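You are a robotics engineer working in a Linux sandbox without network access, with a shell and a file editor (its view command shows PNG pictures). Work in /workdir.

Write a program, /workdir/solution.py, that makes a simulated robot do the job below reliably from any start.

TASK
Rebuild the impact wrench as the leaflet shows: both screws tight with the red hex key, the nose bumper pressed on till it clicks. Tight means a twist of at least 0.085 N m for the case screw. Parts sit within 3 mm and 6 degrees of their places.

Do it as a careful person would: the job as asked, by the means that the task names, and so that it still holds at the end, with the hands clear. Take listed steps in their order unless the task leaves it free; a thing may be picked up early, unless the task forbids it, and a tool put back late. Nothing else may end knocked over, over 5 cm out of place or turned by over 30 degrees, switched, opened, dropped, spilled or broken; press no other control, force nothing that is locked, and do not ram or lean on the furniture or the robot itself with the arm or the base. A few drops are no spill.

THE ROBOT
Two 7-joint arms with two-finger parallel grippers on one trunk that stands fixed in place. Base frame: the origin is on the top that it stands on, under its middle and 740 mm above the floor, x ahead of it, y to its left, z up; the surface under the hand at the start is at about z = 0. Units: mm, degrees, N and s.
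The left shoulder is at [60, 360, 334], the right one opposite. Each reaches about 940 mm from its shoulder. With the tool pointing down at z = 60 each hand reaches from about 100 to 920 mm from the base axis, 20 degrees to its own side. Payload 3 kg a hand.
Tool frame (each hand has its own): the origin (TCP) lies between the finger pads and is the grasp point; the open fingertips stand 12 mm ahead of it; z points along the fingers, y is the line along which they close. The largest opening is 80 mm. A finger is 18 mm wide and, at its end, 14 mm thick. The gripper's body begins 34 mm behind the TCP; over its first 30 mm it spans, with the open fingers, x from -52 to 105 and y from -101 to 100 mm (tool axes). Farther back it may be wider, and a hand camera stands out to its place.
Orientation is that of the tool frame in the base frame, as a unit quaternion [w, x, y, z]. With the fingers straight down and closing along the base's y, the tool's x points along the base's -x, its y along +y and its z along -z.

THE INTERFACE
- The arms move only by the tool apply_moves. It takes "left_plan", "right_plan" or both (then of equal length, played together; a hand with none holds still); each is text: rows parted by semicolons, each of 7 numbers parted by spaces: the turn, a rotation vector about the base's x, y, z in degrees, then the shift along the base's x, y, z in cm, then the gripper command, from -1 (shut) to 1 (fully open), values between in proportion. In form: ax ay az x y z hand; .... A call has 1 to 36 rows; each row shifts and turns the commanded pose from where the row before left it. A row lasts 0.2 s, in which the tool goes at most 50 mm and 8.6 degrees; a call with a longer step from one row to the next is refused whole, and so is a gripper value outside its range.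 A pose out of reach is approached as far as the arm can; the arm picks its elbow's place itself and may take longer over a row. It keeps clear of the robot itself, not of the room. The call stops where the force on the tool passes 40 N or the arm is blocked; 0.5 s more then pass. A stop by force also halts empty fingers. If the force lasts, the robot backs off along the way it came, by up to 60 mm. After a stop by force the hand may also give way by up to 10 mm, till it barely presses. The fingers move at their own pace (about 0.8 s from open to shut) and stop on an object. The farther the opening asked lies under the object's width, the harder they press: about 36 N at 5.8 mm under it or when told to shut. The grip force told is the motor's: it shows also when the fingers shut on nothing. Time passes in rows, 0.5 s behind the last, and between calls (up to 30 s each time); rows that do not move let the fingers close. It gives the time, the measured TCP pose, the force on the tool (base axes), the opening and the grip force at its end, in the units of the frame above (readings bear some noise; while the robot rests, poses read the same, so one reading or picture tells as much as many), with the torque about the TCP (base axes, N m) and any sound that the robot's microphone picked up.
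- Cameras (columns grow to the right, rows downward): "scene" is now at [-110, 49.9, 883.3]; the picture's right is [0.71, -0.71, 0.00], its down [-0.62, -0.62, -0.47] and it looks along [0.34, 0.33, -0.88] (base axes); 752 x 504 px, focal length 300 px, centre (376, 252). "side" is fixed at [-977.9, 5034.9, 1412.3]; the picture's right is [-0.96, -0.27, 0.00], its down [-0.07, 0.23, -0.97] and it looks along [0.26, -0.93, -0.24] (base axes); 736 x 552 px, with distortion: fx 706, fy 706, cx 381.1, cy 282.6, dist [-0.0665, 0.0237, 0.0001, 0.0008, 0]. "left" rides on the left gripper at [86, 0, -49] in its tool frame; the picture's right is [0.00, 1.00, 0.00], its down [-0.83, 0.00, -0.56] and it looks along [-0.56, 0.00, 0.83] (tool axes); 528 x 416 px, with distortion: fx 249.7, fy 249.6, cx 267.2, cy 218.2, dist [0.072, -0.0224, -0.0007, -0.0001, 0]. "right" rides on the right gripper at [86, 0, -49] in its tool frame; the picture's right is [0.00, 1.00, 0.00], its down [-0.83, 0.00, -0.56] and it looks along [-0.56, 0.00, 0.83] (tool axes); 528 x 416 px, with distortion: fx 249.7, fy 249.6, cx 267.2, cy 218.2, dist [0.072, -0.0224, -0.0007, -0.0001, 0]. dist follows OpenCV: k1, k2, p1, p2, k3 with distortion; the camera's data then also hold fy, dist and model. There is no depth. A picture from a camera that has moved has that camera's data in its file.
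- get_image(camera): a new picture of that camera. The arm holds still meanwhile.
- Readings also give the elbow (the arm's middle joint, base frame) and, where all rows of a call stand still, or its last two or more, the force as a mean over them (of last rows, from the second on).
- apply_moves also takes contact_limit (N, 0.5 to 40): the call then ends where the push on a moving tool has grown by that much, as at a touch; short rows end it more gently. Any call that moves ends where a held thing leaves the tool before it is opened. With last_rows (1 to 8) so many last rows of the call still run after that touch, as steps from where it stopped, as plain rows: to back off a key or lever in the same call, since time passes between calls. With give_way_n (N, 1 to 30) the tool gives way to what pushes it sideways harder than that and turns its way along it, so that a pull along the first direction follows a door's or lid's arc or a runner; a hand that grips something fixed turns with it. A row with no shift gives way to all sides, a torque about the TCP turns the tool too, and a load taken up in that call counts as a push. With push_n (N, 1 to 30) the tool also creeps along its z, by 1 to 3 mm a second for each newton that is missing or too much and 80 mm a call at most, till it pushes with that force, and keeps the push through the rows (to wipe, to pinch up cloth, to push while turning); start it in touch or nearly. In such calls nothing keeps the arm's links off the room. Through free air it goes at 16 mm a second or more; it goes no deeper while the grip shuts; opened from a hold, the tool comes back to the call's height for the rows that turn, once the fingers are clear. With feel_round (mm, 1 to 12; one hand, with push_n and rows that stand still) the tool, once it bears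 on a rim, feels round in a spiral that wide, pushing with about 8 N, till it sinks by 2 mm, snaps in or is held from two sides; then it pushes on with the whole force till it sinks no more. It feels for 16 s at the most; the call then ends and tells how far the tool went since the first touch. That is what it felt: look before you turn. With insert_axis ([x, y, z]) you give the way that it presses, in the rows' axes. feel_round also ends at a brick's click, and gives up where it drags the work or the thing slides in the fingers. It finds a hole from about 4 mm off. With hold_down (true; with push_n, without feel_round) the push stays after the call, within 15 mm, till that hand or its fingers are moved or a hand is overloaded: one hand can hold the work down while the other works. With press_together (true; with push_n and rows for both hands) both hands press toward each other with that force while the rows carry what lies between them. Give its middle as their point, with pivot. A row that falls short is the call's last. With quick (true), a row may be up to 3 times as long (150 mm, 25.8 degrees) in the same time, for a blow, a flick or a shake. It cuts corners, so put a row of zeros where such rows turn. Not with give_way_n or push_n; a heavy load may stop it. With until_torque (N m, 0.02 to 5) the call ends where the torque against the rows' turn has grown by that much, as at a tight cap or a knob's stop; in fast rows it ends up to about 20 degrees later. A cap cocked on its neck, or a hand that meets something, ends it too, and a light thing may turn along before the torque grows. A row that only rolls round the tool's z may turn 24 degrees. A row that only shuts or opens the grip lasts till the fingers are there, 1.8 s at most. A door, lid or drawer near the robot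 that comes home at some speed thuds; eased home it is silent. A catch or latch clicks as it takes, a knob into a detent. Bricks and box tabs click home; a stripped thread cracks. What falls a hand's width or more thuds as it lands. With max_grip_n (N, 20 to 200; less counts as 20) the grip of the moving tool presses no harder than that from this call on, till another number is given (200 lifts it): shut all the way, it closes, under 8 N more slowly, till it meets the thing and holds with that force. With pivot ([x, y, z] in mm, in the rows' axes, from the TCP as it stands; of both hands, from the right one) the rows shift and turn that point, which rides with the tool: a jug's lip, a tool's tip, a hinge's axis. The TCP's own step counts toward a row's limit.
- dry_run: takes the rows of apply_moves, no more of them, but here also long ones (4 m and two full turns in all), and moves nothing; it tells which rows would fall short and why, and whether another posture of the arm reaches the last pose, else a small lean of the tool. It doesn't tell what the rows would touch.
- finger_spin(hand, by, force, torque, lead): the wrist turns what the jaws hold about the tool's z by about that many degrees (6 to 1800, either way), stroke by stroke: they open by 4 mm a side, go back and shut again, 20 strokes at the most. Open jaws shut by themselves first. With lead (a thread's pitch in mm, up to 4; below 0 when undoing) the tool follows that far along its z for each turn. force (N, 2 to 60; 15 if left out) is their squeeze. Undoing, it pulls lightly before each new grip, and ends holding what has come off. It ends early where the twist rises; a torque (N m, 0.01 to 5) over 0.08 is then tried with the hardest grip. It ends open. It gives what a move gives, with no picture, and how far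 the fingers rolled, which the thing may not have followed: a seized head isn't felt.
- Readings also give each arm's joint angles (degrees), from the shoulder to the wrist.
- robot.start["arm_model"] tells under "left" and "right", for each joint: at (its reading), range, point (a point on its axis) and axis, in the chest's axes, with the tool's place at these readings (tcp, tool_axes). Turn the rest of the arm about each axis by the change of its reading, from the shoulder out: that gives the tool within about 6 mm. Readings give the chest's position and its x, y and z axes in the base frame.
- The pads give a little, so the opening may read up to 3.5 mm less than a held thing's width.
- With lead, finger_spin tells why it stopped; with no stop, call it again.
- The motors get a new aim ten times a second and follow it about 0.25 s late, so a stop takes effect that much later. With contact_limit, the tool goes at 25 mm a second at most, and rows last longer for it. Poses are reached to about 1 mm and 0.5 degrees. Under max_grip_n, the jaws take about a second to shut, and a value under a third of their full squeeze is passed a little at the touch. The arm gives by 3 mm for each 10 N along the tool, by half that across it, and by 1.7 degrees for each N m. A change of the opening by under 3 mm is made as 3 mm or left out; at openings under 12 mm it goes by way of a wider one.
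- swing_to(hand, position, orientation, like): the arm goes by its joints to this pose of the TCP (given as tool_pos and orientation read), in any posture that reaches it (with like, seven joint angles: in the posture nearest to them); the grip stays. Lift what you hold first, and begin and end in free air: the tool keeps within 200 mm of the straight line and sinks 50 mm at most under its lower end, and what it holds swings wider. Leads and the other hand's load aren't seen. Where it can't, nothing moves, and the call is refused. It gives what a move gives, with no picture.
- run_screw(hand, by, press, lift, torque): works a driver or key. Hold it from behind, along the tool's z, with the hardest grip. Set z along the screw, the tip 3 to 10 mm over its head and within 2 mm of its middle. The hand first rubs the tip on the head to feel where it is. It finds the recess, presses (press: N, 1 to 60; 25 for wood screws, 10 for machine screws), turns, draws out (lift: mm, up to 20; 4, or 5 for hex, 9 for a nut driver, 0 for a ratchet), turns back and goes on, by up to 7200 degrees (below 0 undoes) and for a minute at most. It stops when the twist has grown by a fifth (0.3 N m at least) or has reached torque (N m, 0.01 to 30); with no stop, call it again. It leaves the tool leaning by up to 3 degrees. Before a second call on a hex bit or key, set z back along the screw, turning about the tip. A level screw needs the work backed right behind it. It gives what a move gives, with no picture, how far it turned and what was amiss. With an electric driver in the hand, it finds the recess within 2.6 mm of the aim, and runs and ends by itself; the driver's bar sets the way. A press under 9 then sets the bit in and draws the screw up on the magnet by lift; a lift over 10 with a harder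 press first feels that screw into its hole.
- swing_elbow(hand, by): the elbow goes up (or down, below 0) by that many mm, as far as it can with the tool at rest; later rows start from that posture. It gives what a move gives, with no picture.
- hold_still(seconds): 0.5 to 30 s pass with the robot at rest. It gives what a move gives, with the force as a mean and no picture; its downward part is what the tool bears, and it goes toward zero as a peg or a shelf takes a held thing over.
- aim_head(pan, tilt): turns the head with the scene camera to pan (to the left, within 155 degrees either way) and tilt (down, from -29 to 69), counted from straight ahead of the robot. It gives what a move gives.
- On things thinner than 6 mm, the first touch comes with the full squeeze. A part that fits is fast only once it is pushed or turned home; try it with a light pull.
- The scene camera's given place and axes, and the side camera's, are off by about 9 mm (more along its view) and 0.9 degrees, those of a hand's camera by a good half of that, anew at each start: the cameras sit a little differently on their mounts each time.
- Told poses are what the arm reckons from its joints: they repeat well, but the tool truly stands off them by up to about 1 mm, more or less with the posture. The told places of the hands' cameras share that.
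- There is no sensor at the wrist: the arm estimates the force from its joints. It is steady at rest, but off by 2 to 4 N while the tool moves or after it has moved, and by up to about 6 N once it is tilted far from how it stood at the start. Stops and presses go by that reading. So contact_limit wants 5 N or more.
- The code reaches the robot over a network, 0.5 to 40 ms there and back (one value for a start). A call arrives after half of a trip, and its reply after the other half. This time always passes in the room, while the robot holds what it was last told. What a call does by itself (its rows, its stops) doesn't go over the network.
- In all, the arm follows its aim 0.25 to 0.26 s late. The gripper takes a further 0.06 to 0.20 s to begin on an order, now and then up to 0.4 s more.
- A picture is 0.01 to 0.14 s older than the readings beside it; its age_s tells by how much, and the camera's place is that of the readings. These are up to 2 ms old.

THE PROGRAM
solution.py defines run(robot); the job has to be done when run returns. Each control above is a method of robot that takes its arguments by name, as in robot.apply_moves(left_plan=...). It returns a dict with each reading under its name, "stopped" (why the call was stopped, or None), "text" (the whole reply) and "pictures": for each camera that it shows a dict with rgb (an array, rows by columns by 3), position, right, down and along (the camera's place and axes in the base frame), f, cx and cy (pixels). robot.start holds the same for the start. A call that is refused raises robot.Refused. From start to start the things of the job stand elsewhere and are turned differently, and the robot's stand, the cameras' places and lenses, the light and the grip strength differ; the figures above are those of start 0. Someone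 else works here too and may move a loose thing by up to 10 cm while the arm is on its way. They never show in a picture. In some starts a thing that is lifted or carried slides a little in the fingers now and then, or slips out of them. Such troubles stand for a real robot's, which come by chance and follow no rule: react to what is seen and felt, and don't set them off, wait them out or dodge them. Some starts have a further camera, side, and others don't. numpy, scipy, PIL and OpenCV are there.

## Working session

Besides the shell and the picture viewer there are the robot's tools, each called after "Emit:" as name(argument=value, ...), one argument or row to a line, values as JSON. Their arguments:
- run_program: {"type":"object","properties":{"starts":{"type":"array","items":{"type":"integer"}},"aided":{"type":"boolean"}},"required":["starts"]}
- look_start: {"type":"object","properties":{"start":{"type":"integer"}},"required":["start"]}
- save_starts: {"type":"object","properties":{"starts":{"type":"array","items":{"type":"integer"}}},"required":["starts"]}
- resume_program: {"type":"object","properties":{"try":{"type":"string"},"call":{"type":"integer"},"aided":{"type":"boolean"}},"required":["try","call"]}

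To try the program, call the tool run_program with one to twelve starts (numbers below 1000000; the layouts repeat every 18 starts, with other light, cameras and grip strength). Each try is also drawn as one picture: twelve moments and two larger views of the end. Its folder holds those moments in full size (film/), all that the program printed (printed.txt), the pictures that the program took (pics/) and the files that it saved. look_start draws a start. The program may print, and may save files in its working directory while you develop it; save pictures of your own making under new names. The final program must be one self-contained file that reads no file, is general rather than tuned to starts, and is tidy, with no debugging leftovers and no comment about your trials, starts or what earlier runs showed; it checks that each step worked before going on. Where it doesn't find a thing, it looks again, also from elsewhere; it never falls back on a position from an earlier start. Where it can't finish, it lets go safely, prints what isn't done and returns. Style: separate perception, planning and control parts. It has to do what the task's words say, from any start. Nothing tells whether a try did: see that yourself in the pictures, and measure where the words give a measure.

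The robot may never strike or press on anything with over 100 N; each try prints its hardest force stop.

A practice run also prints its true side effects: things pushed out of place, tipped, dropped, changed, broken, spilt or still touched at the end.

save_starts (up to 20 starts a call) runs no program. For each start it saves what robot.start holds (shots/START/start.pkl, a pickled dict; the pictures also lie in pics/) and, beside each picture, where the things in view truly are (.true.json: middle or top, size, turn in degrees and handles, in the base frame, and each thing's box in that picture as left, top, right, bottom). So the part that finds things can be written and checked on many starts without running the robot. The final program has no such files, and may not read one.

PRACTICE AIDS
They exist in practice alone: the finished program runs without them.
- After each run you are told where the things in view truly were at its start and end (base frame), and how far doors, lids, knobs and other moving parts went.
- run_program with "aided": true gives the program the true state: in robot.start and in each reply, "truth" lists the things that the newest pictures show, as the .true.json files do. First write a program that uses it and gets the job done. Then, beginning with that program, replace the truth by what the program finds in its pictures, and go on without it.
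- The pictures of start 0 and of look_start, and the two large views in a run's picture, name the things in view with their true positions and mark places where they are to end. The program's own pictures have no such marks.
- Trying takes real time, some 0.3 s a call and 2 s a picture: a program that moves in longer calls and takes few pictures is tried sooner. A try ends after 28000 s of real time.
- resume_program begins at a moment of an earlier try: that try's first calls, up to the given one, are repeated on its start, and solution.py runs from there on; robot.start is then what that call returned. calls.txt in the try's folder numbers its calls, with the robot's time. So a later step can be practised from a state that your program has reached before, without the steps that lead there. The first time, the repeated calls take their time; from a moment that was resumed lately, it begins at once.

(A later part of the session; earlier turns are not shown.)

```bash
cd /workdir && sed -n 300,600p src/f_work.py
```

```text
            with suppress(Trouble):
                if hand.load:
                    self.set_down(hand, None)
            if hand.load:
                self.lay_down(hand)


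class Worker(Mover):
    """Does the steps of the job."""

    SPOTS = [("left", 400, 400), ("left", 390, 100), ("left", 190, -60), ("left", 270, -330),
             ("right", 400, -280), ("right", 380, -20), ("right", 180, 150), ("right", 280, 400)]
    OUTSKIRTS = [("left", 300, 620), ("left", 600, 480), ("left", 100, 100), ("right", 600, -450), ("right", 330, -560)]
    TWIST = 0.15

    def __init__(self, robot):
        super().__init__(robot)
        self.key_home = KEY_HOME

    def views_of(self, spots, slant=0):
        """Pictures of places on the bench, from high above."""
        views = []
        for side, x, y in spots:
            hand, reach = self.hands[side], self.planner.looking(side, (x, y, 0), 340, slant)
            if reach:
                self.go(reach)
                if hand.gap < 70:
                    hand.set_fingers(80)
                views.append(self.eyes.look(hand))
        return views

    def calibrate(self, hand):
        """Picture the plate from three sides, turning only the last joint, to true the hand's camera."""
        for height in (110, 135):
            reach = self.planner.hovering([hand.side], raised(self.bench.plate, height))
            if reach:
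                self.park(self.hands[OTHER[hand.side]], reach.park)
                views = []
                for roll in sorted((-160, -45, 75), reverse=hand.joints[6] > -45):
                    self.travel(hand, np.r_[reach.joints[:6], roll])
                    views.append(self.eyes.look(hand))
                if self.eyes.true_camera(views):
                    return
        raise Trouble(f"the {hand.side} camera does not show the motor's plate well")

    def survey(self):
        """Learn how the cameras sit and where all things are."""
        views = self.views_of(self.SPOTS)
        for camera in self.eyes.cameras.values():
            self.eyes.place_camera([view for view in views if view.source is camera])
        if not self.eyes.find_fixtures(views):
            views += self.views_of(self.SPOTS, slant=20)
            if not self.eyes.find_fixtures(views):
                raise Trouble("the jig, the rack or the leaflet is not to be seen")
        for side in ("right", "left"):
            self.calibrate(self.hands[side])
        self.eyes.take_stock(views)
        self.search()
        rack_yaw = yaw_of(self.bench.fixtures[RACK])
        for washer in self.bench.loose(WASHER):
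            self.bench.fixtures[STAND] = standing((*washer.pose[:2, 3], 0), rack_yaw)
        for key in self.bench.loose(KEY):
            self.key_home = replace(KEY_HOME, pose=standing(KEY_HOLE, yaw_of(key.pose) - rack_yaw))

    def look_round(self, place, slant=0):
        """Take stock of the bench round a place."""
        sides = sorted(self.hands, key=lambda side: self.planner.bias(side, place))
        for slant, side in product((slant, 25, 40), sides):
            views = self.views_of([(side, *place[:2, 3])], slant)
            if views:
                return self.eyes.take_stock(views)
        return []

    def look_over(self, spots, slant):
        """Take stock from pictures of many places: together, then one by one, as some may not show what others do."""
        views = self.views_of(spots, slant)
        leads = self.eyes.take_stock(views)
        for view in views:
            if self.bench.missing():
                leads += self.eyes.take_stock([view])
        return leads

    def search(self, place=None):
        """Look for the parts that are missing: round the place where one was last, then all over the bench."""
        rounds = [partial(self.look_round, place)] if place is not None else []
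        rounds += [partial(self.look_over, spots, slant)
                   for spots, slant in ((self.SPOTS, 0), (self.OUTSKIRTS, 10), (self.SPOTS, 20))]
        for look in rounds:
            for lead in look()[:2] if self.bench.missing() else []:
                if self.bench.missing():
                    self.look_round(lead, 10)
        if self.bench.missing():
            self.bench.doubted.clear()

    def fetch(self, kind, seat):
        """Have a part of a kind in a grip that suits a seat. Gives the hand."""
        for hand in self.hands.values():
            if hand.load and hand.load.kind is kind and self.planner.can_place(hand, seat):
                return hand
        self.put_back()
        if not self.bench.loose(kind):
            self.search()
        thing = min(self.bench.loose(kind), key=lambda thing: apart(thing.pose, seat.pose), default=None)
        if thing is None:
            raise Trouble(f"the {kind.name} is not to be seen")
        return self.take_fallen(thing, seat) if thing.kind.fallen else self.take(thing, seat)

    def confirm(self, hand, kind, where):
        """Look, from several sides if need be, whether a part sits at a pose. If so, gives it as a fitted thing."""
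        seen = self.eyes.seated(hand, kind, where)
        for bearing in (90, 210):
            reach = seen is None and self.planner.looking(hand.side, where[:3, 3], kind.height + 190, 30,
                                                          yaw_of(hand.pose) + bearing + np.array([0, -30, 30]))
            if reach:
                self.go(reach)
                seen = self.eyes.seated(hand, kind, where)
        if seen is None:
            return None
        self.bench.things.append(Thing(kind, seen, fitted=True))
        return self.bench.things[-1]

    def leave_seated(self, hand, seat, where):
        """Let go of a part in its seat, and make sure that it sits there. Gives the part."""
        kind = self.let_go(hand, where).kind
        thing = self.confirm(hand, kind, raised(where, -seat.drop))
        if thing is None:
            raise Gone(kind, where)
        return thing

    def fit(self, kind, seat):
        """Put a part in its seat, unless it has got there by itself. If it sits askew, put it in once more."""
        seat = self.bench.resolve(seat)
        hand = self.hands["left" if seat.pose[1, 3] > 0 else "right"]
        thing = kind in self.bench.missing() and self.confirm(hand, kind, raised(seat.pose, -seat.drop))
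        for _ in range(2):
            if thing and seat.admits(thing.pose):
                return
            if thing:
                thing.fitted = False
            hand = self.fetch(kind, seat)
            thing = self.leave_seated(hand, seat, self.insert(hand, seat))

    def hover_over(self, where):
        """Hold a hand over the nose, its fingers as far apart as the bumper's rim. Gives the hand and its pose."""
        reach = self.planner.hovering(list(OTHER), where, 45)
        if reach is None:
            raise Trouble("the nose is out of reach")
        self.go(reach)
        self.hands[reach.side].set_fingers(BUMPER.width - 8)
        return self.hands[reach.side], reach.tool

    @staticmethod
    def jog(hand, grip, goal, width):
        """Lower the fingers round a part that stands on the motor, and slide or turn it a little."""
        hand.set_fingers(width + 20)
        if not hand.glide(raised(grip, 15), grip, step=4, contact_limit=8)["stopped"]:
            hand.set_fingers(width - 3.6)
            hand.glide(goal, step=2)
            hand.set_fingers(width + 20)
        hand.glide(raised(hand.pose, 20))

    def true_case(self):
        """Look at the loose case from above, and move it back if its ears are off the holes. Gives the hand."""
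        case, place = next(thing for thing in self.bench.fitted() if thing.kind is CASE), self.bench.plate @ CASE_PLACE
        for height in (135, 140, 130, 150):
            hand, above = self.hover_over(raised(place, height))
            if not self.eyes.follow(hand, case):
                continue
            goal = standing(place[:3, 3], yaw_of(case.pose) - wrapped(yaw_of(case.pose) - yaw_of(place), 180))
            if max(apart(case.pose @ ear.pose, goal @ ear.pose) for ear in SCREW_SEATS) < 2.5:
                return hand
            grip = pointing_down(moved(case.pose, (0, 0, CASE.floor + FINGERTIP)), yaw_of(above))
            self.jog(hand, grip, goal @ inverse(case.pose) @ grip, CASE.width)
        raise Trouble("the case is not seen to stand over its holes")

    def fit_screw(self, seat):
        """Have a screw in an ear of the case. It is in its hole only if the case still stands true."""
        for _ in range(3):
            hand, ear = self.true_case(), self.bench.resolve(seat)
            if SCREW in self.bench.missing() and self.confirm(hand, SCREW, raised(ear.pose, -ear.drop)):
                return
            hand = self.fetch(SCREW, ear)
            self.let_go(hand, self.insert(hand, ear))
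        raise Trouble("a screw does not stay in its hole")

    def tighten(self, seat):
        """Turn a screw in with the key till the twist has risen twice in a row: a jam can feel like a tight screw."""
        seat, stops, idle = self.bench.resolve(seat), 0, 0
        for _ in range(30):
            hand = self.fetch(KEY, seat)
            self.line_up(hand, seat)
            reply = hand.call("run_screw", hand=hand.side, by=4000, press=10, lift=5, torque=self.TWIST)
            end = hand.pose
            hand.glide(backed_off(end, 10), step=4)
            self.draw_out(hand, seat)
            tip, why = end @ inverse(hand.load.grip), reply["stopped"] or ""
            if "no room" in why:
                seat = replace(seat, cramped=hand.side)
            stops, idle = (0, 0) if reply.get("turned", 0) > 100 else (stops, idle + 1)
            if "twist" in why and 6 < seat.pose[2, 3] - tip[2, 3] < 17 and apart(tip, seat.pose) < 8:
                stops += 1
            if stops == 2:
                return
            if idle == 7:
                break
        raise Trouble("a screw does not come tight")

    def return_key(self):
        seat = self.bench.resolve(self.key_home)
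        if not any(key.kind is KEY and apart(key.pose, seat.pose) < 10 for key in self.bench.loose()):
            self.put(self.fetch(KEY, seat), seat)

    def press_bumper(self):
        """Put the bumper over the nose, and press on its rim with the fingertips, harder each time, till it clicks."""
        seat = self.bench.resolve(NOSE)
        if BUMPER not in self.bench.missing():
            hand = self.fetch(BUMPER, seat)
            self.link.sounds.clear()
            self.let_go(hand, self.insert(hand, seat))
        hand, tool = self.hover_over(raised(seat.pose, 60))
        above = self.eyes.drift(self.eyes.look(hand), seat.landmark, [(BUMPER.shape, seat.pose)]) @ tool
        rim = raised(above, BUMPER.height + FINGERTIP - 60)
        hand.glide(raised(rim, 14), raised(rim, -3), step=(10, 1.2), contact_limit=6)
        for force in (16, 22, 29):
            if not self.link.clicked:
                hand.play(np.zeros((8, 6)), push_n=force)
        if not self.link.clicked:
            hand.glide(raised(rim, -14), step=0.5, contact_limit=36)
        hand.glide(above, step=10)
        if not (self.link.clicked and self.confirm(hand, BUMPER, seat.pose)):
            raise Trouble("the nose bumper does not click on")

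    def true_anvil(self):
        """The anvil spins freely in the case. If the work has jogged it round, turn it back by its square drive."""
        place = self.bench.plate @ ANVIL_PLACE
        for height in (70, 75, 65, 85):
            hand, above = self.hover_over(raised(place, height))
            seen = self.eyes.drive(hand, place)
            if seen is None:
                continue
            turn = wrapped(yaw_of(seen) - yaw_of(place), 90)
            if abs(turn) < 4:
                return
            grip = pointing_down((*seen[:2, 3], place[2, 3] + ANVIL.height + 1), yaw_of(above) + turn)
            self.jog(hand, grip, pointing_down(grip[:3, 3], yaw_of(above)), DRIVE_WIDTH)
        raise Trouble("the anvil is not seen to be turned as the leaflet shows")

    def persist(self, step):
        """Do a step. After a mishap, put things in order and do it again."""
        mishap = None
        for _ in range(16):
            try:
                if isinstance(mishap, Gone):
                    for hand in self.hands.values():
                        self.rise(hand, 130)
                    self.search(mishap.place)
                elif mishap:
                    self.put_back()
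                return step()
            except (Gone, Trouble) as error:
                mishap = error
        raise Trouble(str(mishap))

    def withdraw(self):
        """Let go of what is still held, and lift the hands clear."""
        for move in (self.put_back, *(partial(self.rise, hand, 330) for hand in self.hands.values())):
            try:
                move()
            except (Gone, Trouble) as error:
                print(f"While leaving: {error}")

    def steps(self):
        """The job, as words and what does them."""
        return [("find the parts", self.survey),
                *((f"fit a {kind.name}", partial(self.fit, kind, seat)) for kind, seat in ASSEMBLY),
                *(("fit a case screw", partial(self.fit_screw, seat)) for seat in SCREW_SEATS),
                *(("tighten a case screw", partial(self.tighten, seat)) for seat in SCREW_HEADS),
                ("put the key back", self.return_key),
                ("press the nose bumper on", self.press_bumper),
                ("check the anvil", self.true_anvil)]


def run(robot):
    worker = Worker(robot)
    steps = worker.steps()
    try:
        while steps:
            worker.persist(steps[0][1])
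            steps.pop(0)
    except Trouble as trouble:
        print(f"Stopped because {trouble}. Not done: {'; '.join(words for words, _ in steps)}.")
    worker.withdraw()
```

```bash
cd /workdir && sed -n 1,420p src/d_plan.py
```

```text
# =============================================================================
# Planning
# =============================================================================

def joint_turns(axis, angles):
    """Rotation matrices about y or z, one for each angle."""
    c, s = np.cos(np.radians(angles)), np.sin(np.radians(angles))
    o, i = np.zeros_like(c), np.ones_like(c)
    rows = [c, o, s, o, i, o, -s, o, c] if axis == "y" else [c, -s, o, s, c, o, o, o, i]
    return np.stack(rows, -1).reshape(np.shape(angles) + (3, 3))


class Kinematics:
    """One arm. With all joints at zero it points straight up, its axes along z and y in turn."""

    AXES = "zyzyzyz"

    def __init__(self, model, chest):
        frame, points, signs = np.eye(4), [], []
        for point, axis, reading, name in zip(model["point"], model["axis"], model["at"], self.AXES):
            points.append(moved(frame, point))
            signs.append(np.sign((frame[:3, :3] @ axis)["xyz".index(name)]))
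            undo = pose(point, -reading * np.array(axis) / length(axis)) @ pose(-np.array(point))
            frame = frame @ undo
        self.signs = np.array(signs)
        self.range = np.array(model["range"], float)
        self.shoulder = points[0] + chest
        flat = np.array([1, 0, 1])
        self.upper = (points[3] - points[0]) * flat
        self.fore = (points[5] - points[3]) * flat
        self.wrist = (moved(frame, model["tcp"]) - points[5]) * flat

    def links(self, joints):
        """Orientations and origins of the seven links, for many postures. The last is the tool."""
        angles = np.atleast_2d(joints) * self.signs
        turn, place, links = np.eye(3), np.tile(self.shoulder, (len(angles), 1)), []
        for index, axis in enumerate(self.AXES):
            offset = {3: self.upper, 4: self.fore, 6: self.wrist}.get(index)
            if offset is not None:
                place = place + turn @ offset
            turn = turn @ joint_turns(axis, angles[:, index])
            links.append((turn, place))
        return links

    def tool(self, joints):
        turn, place = self.links(joints)[6]
        matrix = pose(place[0])
        matrix[:3, :3] = turn[0]
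        return matrix

    def margin(self, joints):
        """How far the nearest joint is from its end."""
        return np.minimum(joints - self.range[:, 0], self.range[:, 1] - joints).min(-1)

    def postures(self, tool, step=3.0):
        """The postures that reach a pose, sampled along the range of the last joint."""
        q7 = np.arange(self.range[6, 0] + 1, self.range[6, 1], step) * self.signs[6]
        hand = tool[:3, :3] @ joint_turns("z", -q7)
        back = np.einsum("nji,nj->ni", hand, self.shoulder - (tool[:3, 3] - hand @ self.wrist))
        upper, fore = length(self.upper), length(self.fore)
        straight = np.arctan2(self.upper[0], self.upper[2]) - np.arctan2(self.fore[0], self.fore[2])
        found = []
        with np.errstate(invalid="ignore", divide="ignore"):
            bend = np.arccos((length(back) ** 2 - upper ** 2 - fore ** 2) / (2 * upper * fore))
            q4 = np.degrees(straight + bend)
            seen = -joint_turns("y", -q4) @ self.upper - self.fore
            spread = np.arccos(seen[:, 2] / np.hypot(back[:, 0], back[:, 2]))
            for side in (1, -1):
                q6 = np.degrees(side * spread - np.arctan2(back[:, 0], back[:, 2]))
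                level = np.einsum("nij,nj->ni", joint_turns("y", q6), back)
                q5 = np.degrees(np.arctan2(0, seen[:, 0]) - np.arctan2(level[:, 1], level[:, 0]))
                lower = joint_turns("y", q4) @ joint_turns("z", q5) @ joint_turns("y", q6)
                arm = hand @ lower.transpose(0, 2, 1)
                for lean in (1, -1):
                    q1 = np.degrees(np.arctan2(lean * arm[:, 1, 2], lean * arm[:, 0, 2]))
                    q2 = lean * np.degrees(np.arccos(arm[:, 2, 2]))
                    q3 = np.degrees(np.arctan2(lean * arm[:, 2, 1], -lean * arm[:, 2, 0]))
                    found.append(np.stack([q1, q2, q3, q4, wrapped(q5), wrapped(q6), q7], -1) * self.signs)
            found = np.concatenate(found)
            return found[self.margin(found) > 1]

    def follow(self, joints, tool):
        """The posture that the arm slides into on a straight way to a pose, or None."""
        joints = np.array(joints, float)
        for _ in range(150):
            links = self.links(joints)
            now = self.tool(joints)
            error = np.r_[tool[:3, 3] - now[:3, 3], 200 * np.radians(turn_between(now, tool))]
            if length(error) < 0.3:
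                return joints
            axes = np.array([turn[0][:, "xyz".index(name)] for (turn, _), name in zip(links, self.AXES)])
            axes *= self.signs[:, None]
            arms = now[:3, 3] - np.array([place[0] for _, place in links])
            jacobian = np.r_[np.cross(axes, arms).T, 200 * axes.T]
            error *= min(1, 20 / length(error))
            joints += np.degrees(jacobian.T @ np.linalg.solve(jacobian @ jacobian.T + 25 * np.eye(6), error))
            if self.margin(joints) < 0.5:
                return None
        return None


def along(start, end, radius, count):
    return [(*point, radius) for point in np.linspace(start, end, count)]


# Spheres (x, y, z, radius) that cover the links, in the links' own frames.
LINK_SPHERES = {
    0: along((0, 0, -270), (0, 0, -60), 65, 5) + along((0, -70, 0), (0, 70, 0), 62, 3),
    2: along((0, 0, 110), (0, 0, 240), 62, 3) + along((82, -55, 316), (82, 55, 316), 58, 3),
    4: along((0, 0, -290), (0, 0, -190), 58, 3) + along((0, -5, 0), (0, 80, 0), 50, 3)
       + along((0, 70, -140), (0, 85, -70), 35, 2),
    5: along((-88, 0, -35), (-88, 0, 60), 48, 3),
    6: along((0, -80, -85), (0, 80, -85), 27, 7) + along((0, -82, -55), (0, 82, -55), 25, 7)
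       + along((-33, 0, -62), (88, 0, -55), 22, 5) + along((0, -65, -120), (0, 65, -120), 26, 2)
       + along((0, -40, -12), (0, 40, -12), 24, 3),
}
FINGERTIP = 12.0
PALM = 34.0


def box_points(low, high, step=7.0):
    """Points on the faces of a box."""
    ticks = [np.linspace(a, b, int(np.ceil((b - a) / step)) + 1) for a, b in zip(low, high)]
    grid = np.stack(np.meshgrid(*ticks), -1).reshape(-1, 3)
    return grid[(np.isclose(grid, low) | np.isclose(grid, high)).any(1)]


def finger_boxes(gap):
    """Boxes (low corner, high corner) round the fingers, in the tool frame."""
    half = gap / 2
    one = [((-9, half, -8), (9, half + 14, FINGERTIP)), ((-10.5, half, -PALM), (10.5, half + 26, -8))]
    return one + [((a[0], -b[1], a[2]), (b[0], -a[1], b[2])) for a, b in one]


HAND_BOXES = [((-24, -102, -62), (24, 102, -PALM)), ((-53, -20, -62), (-24, 20, -42)),
              ((64, -18, -62), (94, 18, -PALM)), ((94, -18, -70), (108, 18, -50))]
WRIST_BOXES = [((-32, -102, -110), (32, 102, -62)), ((-53, -50, -200), (108, 50, -62))]
HAND_BODY = np.concatenate([box_points(*box, 10) for box in HAND_BOXES])


def hand_points(gap):
    return np.concatenate([HAND_BODY] + [box_points(*box) for box in finger_boxes(gap)])


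def hand_distance(points, gap):
    """How near points, given in the tool frame, come to a hand. It is zero if one lies inside."""
    low, high = np.array(HAND_BOXES + WRIST_BOXES + finger_boxes(gap), float).transpose(1, 0, 2)
    return length(points[:, None] - np.clip(points[:, None], low, high)).min()


class Room:
    """What stands on the bench, as upright columns with rounded corners."""

    def __init__(self, columns):
        self.columns = np.array(columns, float).reshape(-1, 7)

    def distance(self, points, far=60.0):
        """From each point to the nearest column, or far if none is nearer."""
        flat = points.reshape(-1, 3)
        nearest = np.full(len(flat), float(far))
        low, high = flat.min(0), flat.max(0)
        for x, y, yaw, half_x, half_y, radius, top in self.columns:
            reach = np.hypot(half_x, half_y) + radius + far
            if top + far < low[2] or np.any(low[:2] - reach > (x, y)) or np.any(high[:2] + reach < (x, y)):
                continue
            c, s, _ = heading(yaw)
            dx, dy, over = flat[:, 0] - x, flat[:, 1] - y, flat[:, 2] - top
            u, v = np.abs(c * dx + s * dy) - half_x, np.abs(c * dy - s * dx) - half_y
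            aside = np.hypot(np.maximum(u, 0), np.maximum(v, 0)) + np.minimum(np.maximum(u, v), 0) - radius
            gap = np.hypot(np.maximum(aside, 0), np.maximum(over, 0)) + np.minimum(np.maximum(aside, over), 0)
            nearest = np.minimum(nearest, gap)
        return nearest.reshape(points.shape[:-1])


@dataclass(eq=False)
class Thing:
    kind: Kind
    pose: np.ndarray
    fitted: bool = False


class Load:
    """A thing in the fingers: its pose in the tool frame when it was taken, and its slide since then."""

    def __init__(self, thing, taken):
        self.thing, self.kind, self.taken, self.slide = thing, thing.kind, taken, np.zeros(6)
        self.touch = pose((0, 0, 6), (0, np.degrees(np.arctan2(-taken[0, 2], -taken[2, 2])), 0))

    def place(self, slide):
        """Its pose in the tool frame after a slide. The slide's origin is where the pads touch, its z points down."""
        return self.touch @ pose(slide[:3], slide[3:]) @ inverse(self.touch) @ self.taken

    @property
    def grip(self):
        """The pose of the tool in the thing's frame."""
        return inverse(self.place(self.slide))


class Bench:
    """What is known of the places of things. A thing that a hand holds is not among them."""

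    # Loose things may get moved, so ways through the air keep above the tallest of them.
    COVER = Room([(350, 50, 0, 300, 600, 0, 92)])
    # The wall behind the bench, the posts at its ends and what stands on the next benches.
    SHED = [(840, 0, 0, 100, 3000, 0, 3000), *((840, y, 0, 200, 300, 0, 3000) for y in (1000, -1000)),
            *((400, y, 0, 500, 450, 0, 260) for y in (1400, -1400))]
    ROBOT_FEET = [(0, 0, 0, 0, 0, 45, 100), *((60, y, 0, 0, 0, 72, 141) for y in (360, -360)),
                  *((-8, y, 0, 60, 68, 25, 25) for y in (360, -360))]
    FAR_SIDE = [(720 + 8.5 * step, 50, 0, 220 - 8.5 * step, 650, 0, 33 * (step + 1)) for step in range(8)]

    def __init__(self):
        self.fixtures = {}
        self.things = []
        self.carried = set()    # the kinds that have been in the fingers, and so may have fallen
        self.doubted = []       # the things that may have been seen wrongly

    @property
    def plate(self):
        return self.fixtures[JIG]

    def resolve(self, seat):
        """A seat that is given in the frame of its base, in the robot's frame."""
        places = dict(self.shapes(*self.loose()))
        base = places.get(seat.base, self.plate)
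        where = base @ seat.pose
        aside = (places.get(seat.over, where) - where)[:3, 3] * (0.5, 0.5, 0)
        return replace(seat, pose=shifted(where, aside), landmark=(seat.base, base))

    def loose(self, kind=None):
        return [thing for thing in self.things if not thing.fitted and kind in (None, thing.kind.part)]

    def fitted(self):
        return [thing for thing in self.things if thing.fitted]

    def doubt(self, thing):
        self.things.remove(thing)
        self.doubted.append(thing)

    def disturb(self, thing):
        """Forget where a thing is, as it is about to be pushed."""
        self.things = [other for other in self.things if other is not thing]
        self.doubted.append(thing)
        self.carried.add(thing.kind.part)

    def missing(self):
        return [kind for kind, count in COUNTS.items() if sum(thing.kind.part is kind for thing in self.things) < count]

    def height_at(self, where, within=50):
        """The top of the parts that stand near a place."""
        near = [thing for thing in self.things if apart(thing.pose, where) < within]
        return max((thing.pose[2, 3] + thing.kind.height for thing in near), default=0)

    def shapes(self, *without):
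        """The shapes and poses of all that stands on the bench."""
        parts = [(thing.kind.shape, thing.pose) for thing in self.things if thing not in without]
        return [*self.fixtures.items(), *parts]

    def screens(self, where, *without):
        """The shapes and poses of what may hide a place from a hand's camera."""
        return [(shape, at) for shape, at in self.shapes(*without)
                if apart(at, where) < shape.reach + 90 and shape is not LEAFLET]

    def room(self, *without):
        """All that is in the way. Till the leaflet is found, the whole far side of the bench counts as taken.

        What the things that are left out stand on counts as a little lower, so that the fingers may come near to it.
        """
        feet = [thing.pose[2, 3] for thing in without if thing in self.things]
        columns = [(*column[:6], column[6] - 3 * any(abs(column[6] - foot) < 0.6 for foot in feet))
                   for shape, where in self.shapes(*without) for column in shape.columns(where)]
        return Room(columns + self.SHED + ([] if LEAFLET in self.fixtures else self.FAR_SIDE))


@dataclass
class Seat:
    """Where a thing belongs. It meets the work when its foot is entry above there, and clears all at top."""
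    pose: np.ndarray
    entry: float
    top: float
    period: float = 0       # the turn after which the thing fits again; 0 if it fits at any turn
    base: Shape = PLATE     # what the seat is on
    over: Shape = None      # a part with play that it has to slip over; it meets that half way
    drop: float = 0         # how far the thing sinks once it is let go
    ends: tuple = ()        # points of the plate; it is to end at the nearest, drawing its base along
    straight: bool = False  # whether the fingers have to point along the thing
    cramped: str = ""       # the side of an arm that has no room to work there
    landmark: tuple = None  # the shape and the pose of the base, once they are known

    @property
    def hovers(self):
        return self.top + 22, self.top + 10, max(self.entry + 10, self.top - 25)

    def admits(self, where):
        """Whether a thing at this pose is near enough to the seat's, and turned as it should be."""
        turn = wrapped(yaw_of(where) - yaw_of(self.pose), self.period) if self.period else 0
        return apart(where, self.pose) < 4 and abs(turn) < 4


def steps_through(stops, step):
    """Postures on the straight lines through these, at most step degrees apart."""
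    legs = [np.linspace(a, b, int(np.abs(b - a).max() / step) + 2)[1:] for a, b in zip(stops, stops[1:])]
    return np.concatenate([stops[:1], *legs])


class ArmPlanner:
    """Chooses postures and ways for one arm that keep clear of the room and of the robot."""

    MAST = np.array(along((3, 0, 105), (-135, 0, 830), 26, 28) + along((-60, 0, 100), (60, 0, 100), 26, 5)
                    + [(0, 0, 35, 50)])
    PEDESTALS = Room([(60, y, 0, 0, 0, 91, 141) for y in (360, -360)])
    PARKS = [np.array([turn, -20, -80 - turn, 105, 0, 80, -60.0]) for turn in (40, 10, 70)]

    def __init__(self, kinematics):
        self.kinematics = kinematics
        self.random = np.random.default_rng(0)
        self.barred = []    # postures that the robot has refused to take

    def spheres(self, joints, load=()):
        """Centres, radii and links of the spheres that cover the arm and its load."""
        links = self.kinematics.links(joints)
        centres, radii, owners = [], [], []
        for index, spheres in LINK_SPHERES.items():
            spheres = np.array(spheres + (list(load) if index == 6 else []), float)
            if index < 6:
                spheres[:, 1] *= self.kinematics.signs[0]
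            turn, place = links[index]
            centres.append(np.einsum("nij,kj->nki", turn, spheres[:, :3]) + place[:, None])
            radii.append(spheres[:, 3])
            owners.append(np.full(len(spheres), index))
        return np.concatenate(centres, 1), np.concatenate(radii), np.concatenate(owners)

    def body(self, joints, with_hand=True):
        """The arm as spheres, for the other arm to avoid."""
        centres, radii, owners = self.spheres(joints)
        return np.c_[centres[0], radii][with_hand | (owners < 6)]

    def clearance(self, joints, room, other, load=(), with_hand=True):
        """The smallest gap round the arm in each posture. The robot guards itself, so its gaps count for more."""
        centres, radii, owners = self.spheres(joints, load)
        moving = (owners > 0) & (with_hand | (owners < 6))
        to_room = np.minimum(room.distance(centres[:, moving], 110), centres[:, moving, 2]) - radii[moving]
        outer, inner = owners >= 5, owners == 0
        own = length(centres[:, outer, None] - centres[:, None, inner]) - radii[outer, None] - radii[inner]
        fixed = np.r_[self.MAST, other + (0, 0, 0, 7)]
        others = length(centres[:, owners > 0, None] - fixed[:, :3]) - radii[owners > 0, None] - fixed[:, 3]
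        pedestals = self.PEDESTALS.distance(centres[:, moving], 110) - radii[moving]
        to_robot = np.minimum.reduce([own.min((1, 2)), others.min((1, 2)), pedestals.min(1)])
        return np.minimum(to_room.min(1), to_robot + 12)

    def awkwardness(self, joints):
        """Zero for an arm that lies in one upright plane with its joints far from their ends."""
        joints = np.atleast_2d(joints)
        swivel = np.abs(joints[:, 2]) + np.abs(joints[:, 4])
        stretched = np.maximum(0, 60 - joints[:, 3])
        return 0.15 * swivel + 1.5 * np.maximum(0, 12 - self.kinematics.margin(joints)) + 0.6 * stretched

    def posture_for(self, tools, room, other, now):
        """The cost and the posture from which the arm best slides through these poses in turn, or None."""
        options = self.kinematics.postures(tools[0])
        for joints in self.barred:
            options = options[np.abs(options - joints)[:, :6].max(1) > 12]
        if not len(options):
            return None
        costs = self.awkwardness(options) + 0.05 * np.abs(options - now).max(1)
        order = np.argsort(costs)[:70]
        gaps = self.clearance(options[order], room, other, with_hand=False)
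        order = order[np.argsort(costs[order] + np.maximum(0, 40 - gaps))][:np.count_nonzero(gaps > 12)]
        best = None
        for index in order[np.unique(np.geomspace(1, len(order), 5).astype(int)) - 1] if len(order) else []:
            if best and costs[index] > best[0] - 3:
                break
            way = [options[index]]
            for tool in tools[1:]:
                way.append(self.kinematics.follow(way[-1], tool))
                if way[-1] is None:
                    break
            else:
                gap = self.clearance(np.array(way), room, other, with_hand=False).min()
                strain = self.awkwardness(np.array(way))
                cost = costs[index] + strain.max() - strain[0] + max(0, 40 - gap) + 3 * max(0, 22 - gap)
                if gap > 12 and (best is None or cost < best[0]):
                    best = (cost, way[0])
        return best

    def way(self, start, end, rooms, other, load=()):
        """Postures to go through, joint by joint in straight lines, from one posture to another, or None."""
        ends = [self.clearance(np.array([start, end]), room, other, load) for room in rooms]

        def clear(steps):
            """Whether each posture keeps its distance. Near the ends that may be as small as it is there."""
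            good = np.ones(len(steps), bool)
            for room, gaps in zip(rooms, ends):
                needed = [gap - 3 + 0.4 * np.abs(steps - posture).max(1) for posture, gap in zip((start, end), gaps)]
                good &= self.clearance(steps, room, other, load) >= np.minimum(25, np.minimum(*needed))
            return good

        def free(*stops):
            steps = steps_through(stops, 2)
            return clear(steps[::6]).all() and clear(steps).all()

        if free(start, end):
            return [end]
        lifted = [[self.kinematics.follow(posture, raised(self.kinematics.tool(posture), by)) for by in (50, 110, 180)]
                  for posture in (start, end)]
        for first, second in zip(*lifted):
            for stops in ([first], [second], [first, second]):
                if all(stop is not None for stop in stops) and free(start, *stops, end):
                    return stops + [end]
        folded = [np.array([posture[0] + share * posture[2], -15, 0, 115, 0, 60, posture[6]])
                  for share in (1, 0) for posture in (start, (start + end) / 2, end)]
        for stops in ([folded[1]], [folded[0]], [folded[2]], folded[0:3:2], [folded[4]], folded[3::2]):
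            if self.kinematics.margin(np.array(stops)).min() > 5 and free(start, *stops, end):
                return stops + [end]
        stops, way = self.explored(start, end, clear), [start]
        while stops:
            last = max(index for index, stop in enumerate(stops) if index == 0 or free(way[-1], stop))
            way, stops = way + [stops[last]], stops[last + 1:]
        return way[1:] or None
```

```bash
cd /workdir && sed -n 420,820p src/d_plan.py
```

```text
        return way[1:] or None

    def explored(self, start, end, clear):
        """Grow branches from both postures toward random ones. The stops after the start once two meet, or None."""
        low, high = self.kinematics.range.T + np.array([[8], [-8]])
        trees = [[start]], [[end]]
        for attempt in range(400):
            aim = np.clip(self.random.normal(start + self.random.uniform() * (end - start), 8 + attempt / 6), low, high)
            for tree in trees if attempt % 2 else trees[::-1]:
                branch = min(tree, key=lambda branch: length(branch[-1] - aim))
                steps = steps_through([branch[-1], aim], 2)
                count = np.argmin(np.r_[clear(steps), False])
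                if count < min(8, len(steps)):
                    break
                aim = steps[-1 if count == len(steps) else count - 3]
                tree.append(branch + [aim])
            if length(trees[0][-1][-1] - trees[1][-1][-1]) < 0.01:
                return trees[0][-1][1:] + trees[1][-1][-2::-1]
        return None


OTHER = {"left": "right", "right": "left"}
LEANS = (8, 14, 20, 27, 35, -8, -16, -24, -34, -45)


def grip_pose(thing, turn, lean, slide):
    """A pose of the tool in which it holds a thing.

    The fingers lean away from the camera by lean, and the thing lies slide off their middle, away from the camera.
    On a low thing, leaning fingers bear only near their lowest corner, so it lies no farther from that than will do.
    """
    cos, sin, _ = heading(lean)
    floor = max(thing.kind.floor, 0.7 - thing.pose[2, 3])
    band = min(thing.kind.height - floor, 18)
    rise = FINGERTIP * cos + 9 * abs(sin)
    back = (rise - band / 2) * sin / cos + slide
    if lean:
        farthest = max(4.5, (band - 5) * cos / abs(sin)) + FINGERTIP * abs(sin) - 9 * cos
        back = np.sign(lean) * min(np.sign(lean) * back, farthest)
    point = (thing.kind.hold, 0, floor + rise) - back * heading(turn)
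    return thing.pose @ pointing_down(point, turn) @ pose(turn=(0, -lean, 0))


def settled(thing, tool):
    """The pose of the tool in a thing's frame once the shut fingers have centred it, and lined it up if it is long."""
    grip = inverse(thing.pose) @ tool
    if thing.kind.turns:
        grip = standing((0, 0, 0), -wrapped(yaw_of(grip), 180)) @ grip
    return grip @ pose((0, inverse(grip)[1, 3], 0))


def backed_off(tool, by):
    return tool @ pose((0, 0, -by))


def stroke(start, shift, lift):
    """Poses on the way from one, up by lift, along by a shift and down again."""
    return [shifted(raised(start, lift), by) for by in np.linspace(0, shift, 10)] + [shifted(start, shift)]


def load_of(kind, grip):
    """Small spheres, in the tool frame, round the lower rims of a held thing."""
    corners = [solid.corners() for solid in kind.shape.solids]
    rims = [each[:len(each) // 2:1 + len(each) // 18] for each in corners]
    return [(*point, 3) for point in moved(inverse(grip), np.concatenate(rims))]


@dataclass
class Reach:
    """How an arm gets to a pose: it swings to joints, where the tool is at hover, while the other arm is parked."""
    side: str
    tool: np.ndarray
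    hover: np.ndarray
    joints: np.ndarray
    park: np.ndarray
    cost: float
    partner: "Reach" = None     # how the other arm then comes to meet it


class Planner:
    """Chooses the hand, the grip and the posture for taking and for placing things."""

    def __init__(self, hands, bench):
        self.hands, self.bench = hands, bench

    def hand_cost(self, tools, gap, room, least):
        """A cost for how near the hand comes to anything, or None if it comes nearer than least."""
        points = np.array([moved(tool, hand_points(gap)) for tool in tools])
        near = room.distance(points).min()
        if near < least or points[..., 2].min() < 0.5 or ArmPlanner.PEDESTALS.distance(points).min() < 11:
            return None
        return 2.5 * max(0, 20 - near) + 80 * max(0, 0.3 - near)

    def way(self, hand, joints):
        """The postures through which an arm gets to a posture, if possible high above all loose things."""
        other = self.hands[OTHER[hand.side]]
        load = load_of(hand.load.kind, hand.load.grip) if hand.load else ()
        room, body = self.bench.room(), other.planner.body(other.joints)
        way = (hand.planner.way(hand.joints, joints, [Bench.COVER, room], body, load)
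               or hand.planner.way(hand.joints, joints, [room], body, load))
        if way is None:
            raise Trouble(f"the {hand.side} arm has no free way")
        return way

    def level_way(self, hand, way):
        """Poses of the tool along a way, turned so that the held thing stays upright, or None if that won't do."""
        grip = hand.load.grip
        places = [hand.kinematics.tool(joints) @ inverse(grip) for joints in steps_through([hand.joints, *way], 15)]
        tilts = [tilt_of(place) for place in places]
        if max(tilts) > 75 or max(tilts[0], tilts[-1]) > 15:
            return None
        yaws = [np.degrees(np.arctan2(place[1, 0] - place[0, 1], place[0, 0] + place[1, 1])) for place in places]
        tools = [standing(place[:3, 3], yaw) @ grip for place, yaw in zip(places[1:], yaws[1:])]
        return None if self.hand_cost(tools, hand.gap, self.bench.room(), 8) is None else tools

    def reach(self, side, tool, hovers, room, after=()):
        """The best way for one arm to a pose, and on to those after it, from the first hover that serves, or None."""
        hand, idle = self.hands[side], self.hands[OTHER[side]]
        parks = sorted(ArmPlanner.PARKS, key=lambda park: np.abs(park - idle.joints).max())
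        near_idle = length(tool[:2, 3] - idle.kinematics.shoulder[:2]) < 300
        best = None
        for lower, hover in enumerate(hovers):
            for other, park in enumerate(parks if near_idle else parks[:1]):
                extra = 8 * lower + 4 * bool(other) + 10 * (np.abs(park - idle.joints).max() > 40)
                if best and best.cost < extra + 5:
                    continue
                found = hand.planner.posture_for([hover, tool, *after], room, idle.planner.body(park), hand.joints)
                if found and (best is None or found[0] + extra < best.cost):
                    best = Reach(side, tool, hover, found[1], park, found[0] + extra)
            if best:
                break
        return best

    @staticmethod
    def cheapest(options, solve, failed=(), best=None):
        """Solve (cost, side, tool) options, cheap ones first, passing over those like the ones that failed."""
        for cost, side, tool in sorted(options, key=lambda option: option[0]):
            if best and best.cost < cost + 8:
                break
            if any(side == bad.side and apart(tool, bad.tool) < 8 and length(turn_between(tool, bad.tool)) < 9
                   for bad in failed):
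                continue
            found = solve(side, tool)
            if found:
                found.cost += cost
                best = found if best is None or found.cost < best.cost else best
        return best

    def grips(self, thing, room, lean):
        """The (cost, side, tool) options in which a hand fits round a thing."""
        kind, options = thing.kind, []
        styles = [(tilt, max(kind.slide, 3 * (tilt > 0))) for tilt in LEANS] if lean else [(0, kind.slide), (0, 4)]
        for tilt, slide in dict.fromkeys(styles):
            for turn in kind.turns or range(0, 360, 10 if lean else 15):
                tool = grip_pose(thing, turn, tilt, slide)
                cost = self.hand_cost([tool, backed_off(tool, 35)], kind.opening, room, 3)
                if cost is not None:
                    cost += abs(tilt) + 20 * (lean or slide != kind.slide) + abs(wrapped(turn, 180)) * bool(kind.turns)
                    options += [(cost + self.bias(side, tool), side, tool) for side in self.hands]
        return options

    def taking(self, thing, seat=None, failed=(), without=()):
        """How to take a thing so that it can be got to its seat, if it has one, or None."""
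        room = self.bench.room(thing, *without)

        def solve(side, tool):
            hovers = [backed_off(tool, by) for by in thing.kind.hovers]
            found = self.reach(side, tool, hovers, room, after=[raised(tool, thing.kind.sunk + 20)])
            if found and seat:
                grip = settled(thing, tool)
                if thing.kind.fallen:
                    then = (self.righting if thing.kind.handy else self.meeting)(side, thing.kind, grip)
                else:
                    then = self.placing(side, thing, grip, seat, first=True)
                if then is None:
                    return None
                found.cost += then.cost / 2
            return found

        best = self.cheapest(self.grips(thing, room, False), solve, failed)
        may_lean = thing.kind is not WASHER and (thing.kind.fallen or not (seat and seat.straight))
        if may_lean and (best is None or best.cost > 70):
            best = self.cheapest(self.grips(thing, room, True), solve, failed, best)
        return best

    def blocker(self, thing, failed):
        """A loose neighbour that can be taken, and without which the thing can be taken too, or None."""
        neighbours = [other for other in self.bench.loose() if other is not thing and not other.kind.level]
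        for other in sorted(neighbours, key=lambda other: apart(other.pose, thing.pose)):
            if apart(other.pose, thing.pose) < 200 and self.taking(thing, None, failed, [other]) and self.taking(other):
                return other
        return None

    def shoves(self, thing, lift=0):
        """The shifts along the bench that give a thing more room and do not jam it, the best first."""
        room = Room([*self.bench.room(thing).columns, *ArmPlanner.PEDESTALS.columns])
        corners, foot = thing.kind.shape.corners, thing.pose[:3, 3]

        def crowding(shift):
            return 0.15 * length((foot + shift)[:2] - BENCH.mean(0)) - room.distance(foot + shift, 130)

        def jams(shift):
            swept = np.array([moved(where, corners) for where in stroke(thing.pose, shift, lift)])
            return room.distance(swept).min() < room.distance(moved(thing.pose, corners), 3).min() - 3

        shifts = [by * heading(yaw_of(thing.pose) + bearing) for by in (60, 120) for bearing in range(0, 360, 30)]
        return sorted((shift for shift in shifts if crowding(shift) < crowding(0) and not jams(shift)), key=crowding)

    def shoving(self, thing, shift, lift):
        """How to move a thing by a shift, or None: with the shut fingers behind it, or lifting it by its front end."""
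        room, others, way, options = self.bench.room(), self.bench.room(thing), shift / length(shift), []
        body, gap = Room(thing.kind.shape.columns(thing.pose)), thing.kind.opening if lift else 0
        middle = thing.pose[:3, 3] + (0, 0, max(1.5, thing.kind.height - 35))
        if lift:
            layers = [middle + square(120, 2) + (0, 0, up) for up in (0, 4.5)]
            insides = [layer[body.distance(layer + (0, 0, 3)) < -1] for layer in layers]
            spots = [max(inside, key=way.dot) - by * way for inside in insides if len(inside) for by in (8, 0)]
        else:
            line = middle - np.arange(120)[:, None] * way
            spots = [line[np.argmax(body.distance(line) > 26)]]
        for (rank, spot), yaw, lean in product(enumerate(spots), range(0, 360, 15), (0, 14, 27, -20, -40)):
            tips = pointing_down(spot + (0, 0, 9 * abs(heading(lean)[1])), yaw) @ pose(turn=(0, -lean, 0))
            tool = backed_off(tips, FINGERTIP)
            start = self.hand_cost([backed_off(tool, by) for by in (0, 35, 70)], gap, room, 3)
            slide = None if start is None else self.hand_cost(stroke(tool, shift, lift), gap, others, 3)
            if slide is not None:
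                cost = slide + abs(lean) / 2 + 25 * (rank % 2)
                options += [(cost + self.bias(side, tool), side, tool) for side in self.hands]

        def solve(side, tool):
            return self.reach(side, tool, [backed_off(tool, by) for by in (120, 80)], room, [shifted(tool, shift)])

        return self.cheapest(options, solve)

    def raking(self, thing, shift):
        """A seat for the key with its tip behind a thing, its handle leaning to where there is most room, or None."""
        body = Room(thing.kind.shape.columns(thing.pose))
        room = Room([*self.bench.room(thing).columns, *Bench.ROBOT_FEET])
        tips = thing.pose[:3, 3] + (0, 0, 4.5) - np.arange(120)[:, None] * shift / length(shift)
        leans = [pose(turn=32 * heading(bearing)) for bearing in range(0, 360, 30)]
        for lean in sorted(leans, key=lambda lean: -room.distance(tips[0] + KEY.height * lean[:3, 2], 200))[:4]:
            shafts = tips[:, None] + np.arange(0, KEY.floor, 5)[:, None] * lean[:3, 2]
            shaft = shafts[np.argmax(body.distance(shafts).min(1) > 6.5)]
            if room.distance(shaft).min() > 5:
                return Seat(shifted(lean, shaft[0]), 25, 70)
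        return None

    def free_places(self, side, thing):
        """Seats on the bare bench with room all round, the handiest first."""
        x, y = np.meshgrid(np.arange(200, 501, 30), np.arange(-450, 551, 30))
        spots = np.c_[x.ravel(), y.ravel(), np.ones(x.size)]
        space = np.minimum(self.bench.room(thing).distance(spots, 200), ArmPlanner.PEDESTALS.distance(spots, 200) - 30)
        costs = [self.bias(side, pose(spot)) + 0.01 * length(spot[:2] - self.bench.plate[:2, 3]) + max(0, 130 - gap)
                 for spot, gap in zip(spots, space)]
        return [Seat(pose((*spots[index, :2], 0)), 6, 100) for index in np.argsort(costs)[:6]]

    def home_seat(self, thing):
        """The place from which a held thing was taken. What stands in the rack may have leant off its hole."""
        period, rack = 360 * bool(thing.kind.period), self.bench.fixtures[RACK]
        for hole in (KEY_HOLE, *SCREW_HOLES) if thing.kind in (KEY, SCREW) else ():
            seat = replace(KEY_HOME, pose=standing(hole, yaw_of(thing.pose) - yaw_of(rack)), period=period)
            if apart(rack @ seat.pose, thing.pose) < 15:
                return self.bench.resolve(seat)
        return Seat(thing.pose, thing.kind.sunk, 75, period)

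    def spare_seat(self, hand, then):
        """The best place on the bench or in the rack from which a load can be taken again for a seat, or None."""
        thing, costs = hand.load.thing, []
        holes = [seat for seat in map(self.bench.resolve, SPARE_HOLES) if not self.bench.height_at(seat.pose, 10)]
        for seat in holes if thing.kind in (KEY, SCREW) else self.free_places(hand.side, thing):
            down = self.placing(hand.side, thing, hand.load.grip, seat, first=True)
            up = down and self.taking(Thing(thing.kind, seat.pose), then)
            if up:
                costs.append((down.cost + up.cost, seat))
                if down.cost + up.cost < 35:
                    break
        return min(costs, key=lambda entry: entry[0], default=(0, None))[1]

    def looking(self, side, point, distance, slant=0.0, bearings=range(0, 360, 30)):
        """How to have a hand's camera look at a point from a distance, slant off the vertical, or None."""
        room, options = self.bench.room(), []
        for bearing in bearings:
            camera = pointing_down(point, bearing) @ pose(turn=(0, -slant, 0)) @ pose((0, 0, -distance), (0, 0, 90))
            tool = camera @ inverse(MOUNT)
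            sight = np.linspace(point, camera[:3, 3], 20)[2:]
            past_mast = (length(sight[:, None] - ArmPlanner.MAST[:, :3]) - ArmPlanner.MAST[:, 3]).min() > 15
            if past_mast and room.distance(moved(tool, hand_points(80))).min() > 35:
                options.append((0, side, tool))

        def solve(_, tool):
            found = self.reach(side, tool, [tool], room)
            if found and self.hands[side].planner.clearance(found.joints, room, self.idle_body(found)) > 25:
                return found
            return None

        return self.cheapest(options, solve)

    def hovering(self, sides, where, sink=0):
        """How to hold one of these hands pointing down at a place from which it can sink that far, or None."""
        room = self.bench.room()
        options = [(0, side, where @ pointing_down((0, 0, 0), yaw)) for side in sides for yaw in range(0, 360, 90)]
        return self.cheapest(options, lambda side, tool: self.reach(side, tool, [tool], room, [raised(tool, -sink)]))

    def meeting(self, side, kind, grip):
        """How a hand offers a fallen part to the other, which takes it by its top, or None."""
        part, giver, taker, room = kind.part, self.hands[side], self.hands[OTHER[side]], self.bench.room()
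        held = inverse(kind.shape.rest) @ grip
        grips = [grip_pose(Thing(part, np.eye(4)), turn, 0, part.slide) for turn in part.turns or range(0, 360, 15)]
        gaps = [min(hand_distance(moved(inverse(held) @ each, hand_points(part.opening)), kind.opening),
                    hand_distance(moved(inverse(each) @ held, hand_points(kind.opening)), part.opening))
                for each in grips]
        if max(gaps) < 2:
            return None
        bearing, offers = 90 if side == "left" else -90, []
        for x, tilt, roll in product((380, 480), (20, 45, 70, 90), range(0, 360, 45)):
            tool = pointing_down((x, 0, 300), bearing) @ pose(turn=(0, -tilt, 0)) @ pose(turn=(0, 0, roll))
            offer = tool @ inverse(grips[np.argmax(gaps)]) @ held
            if offer[2, 2] > 0.2 or offer[1, 2] * bearing > 0:
                continue
            give, hover = self.reach(side, offer, [offer], room, [backed_off(offer, 90)]), backed_off(tool, 110)
            if give is None:
                continue
            take = taker.planner.posture_for([hover, tool], room, giver.planner.body(give.joints, False), give.park)
            if take:
                partner = Reach(taker.side, tool, hover, take[1], give.joints, take[0])
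                offers.append(replace(give, cost=give.cost + partner.cost, partner=partner))
        return min(offers, key=lambda offer: offer.cost, default=None)

    def righting(self, side, kind, grip):
        """How a hand stands a fallen part on a free place, so near to upright that it settles there, or None."""
        held, room = inverse(kind.shape.rest) @ grip, self.bench.room()
        for tilt in range(0, 21, 4) if held[2, 2] < 0.1 else ():
            attitude = pose(turn=(0, tilt, 0))
            foot = moved(attitude, kind.part.shape.corners)[:, 2].min()
            lowest = min(foot, moved(attitude @ held, hand_points(kind.opening))[:, 2].min())
            if foot - lowest < 4:
                tools = [seat.pose @ standing((0, 0, 1.5 - lowest), yaw) @ attitude @ held
                         for seat in self.free_places(side, None)[::2] for yaw in range(0, 360, 45)]
                options = [(tilt, side, tool) for tool in tools
                           if self.hand_cost([tool], kind.opening, room, 12) is not None]
                return self.cheapest(options, lambda _, tool: self.reach(side, tool, [raised(tool, 120)], room))
        return None

    def idle_body(self, reach):
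        return self.hands[OTHER[reach.side]].planner.body(reach.park)

    def bias(self, side, tool):
        """A small cost for poses that are not at a handy distance from the shoulder."""
        distance = length(tool[:2, 3] - self.hands[side].kinematics.shoulder[:2])
        return 0.1 * max(0, 330 - distance, distance - 650)

    def can_place(self, hand, seat):
        return self.placing(hand.side, hand.load.thing, hand.load.grip, seat, first=True) is not None

    def placing(self, side, thing, grip, seat, failed=(), first=False):
        """How to bring a held thing to its seat, or None."""
        if side == seat.cramped or seat.straight and (tilt_of(grip) < 174 or grip[2, 3] > thing.kind.height):
            return None
        room = self.bench.room(thing)
        yaws = np.arange(0, 360, seat.period) if seat.period else np.arange(0, 360, 30) - yaw_of(grip)
        options = []
        for yaw in yaws:
            tool = seat.pose @ standing((0, 0, 0), yaw) @ grip
            cost = self.hand_cost([tool], thing.kind.release, room, 0.3 if first else -2)
            if cost is not None:
                options.append((cost, side, tool))

        def solve(_, tool):
            return self.reach(side, tool, [raised(tool, by) for by in seat.hovers], room)

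        if first:
            for cost, _, tool in sorted(options, key=lambda option: option[0]):
                found = solve(side, tool)
                if found:
                    found.cost += cost
                    return found
            return None
        return self.cheapest(options, solve, failed)


ANVIL_PLACE, CASE_PLACE = standing((0, 0, 61), 90), standing((0, 0, 0), 90)
# The parts in the leaflet's order, each with its seat.
ASSEMBLY = [
    *((GEAR, Seat(standing(PIN_RADIUS * heading(bearing)), 12, 12)) for bearing in PIN_BEARINGS),
    (SPINDLE, Seat(standing((0, 0, 0)), 12, 12)),
    (SEAT, Seat(standing((0, 0, 16.7)), 51, 51)),
    (SPRING, Seat(standing((0, 0, 20)), 48, 48)),
    (HAMMER, Seat(standing((0, 0, 41), 90), 27, 27, 180)),
    (ANVIL, Seat(standing((0, 0, 20)), 8, 8, 180, base=HAMMER.shape)),
    (WASHER, Seat(standing((0, 0, 11)), 39, 39, base=ANVIL.shape, drop=3.5)),
    (CASE, Seat(CASE_PLACE, 110, 110, 180, over=ANVIL.shape)),
]
SCREW_SEATS = [Seat(standing((x, 0, 5.5)), 54, 105, base=CASE.shape, drop=6.5, ends=PLATE_HOLES)
               for x in (HOLE_RADIUS, -HOLE_RADIUS)]
SCREW_HEADS = [Seat(standing((x, 0, 71)), 1, 39, base=CASE.shape, straight=True) for x in (HOLE_RADIUS, -HOLE_RADIUS)]
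KEY_HOME = Seat(standing(KEY_HOLE), KEY.sunk, 75, 360, base=RACK)
SPARE_HOLES = [replace(KEY_HOME, pose=standing(hole, yaw)) for hole in SCREW_HOLES for yaw in range(0, 360, 30)]
NOSE = Seat(standing((0, 0, 79)), 12, 31, base=CASE.shape)
```

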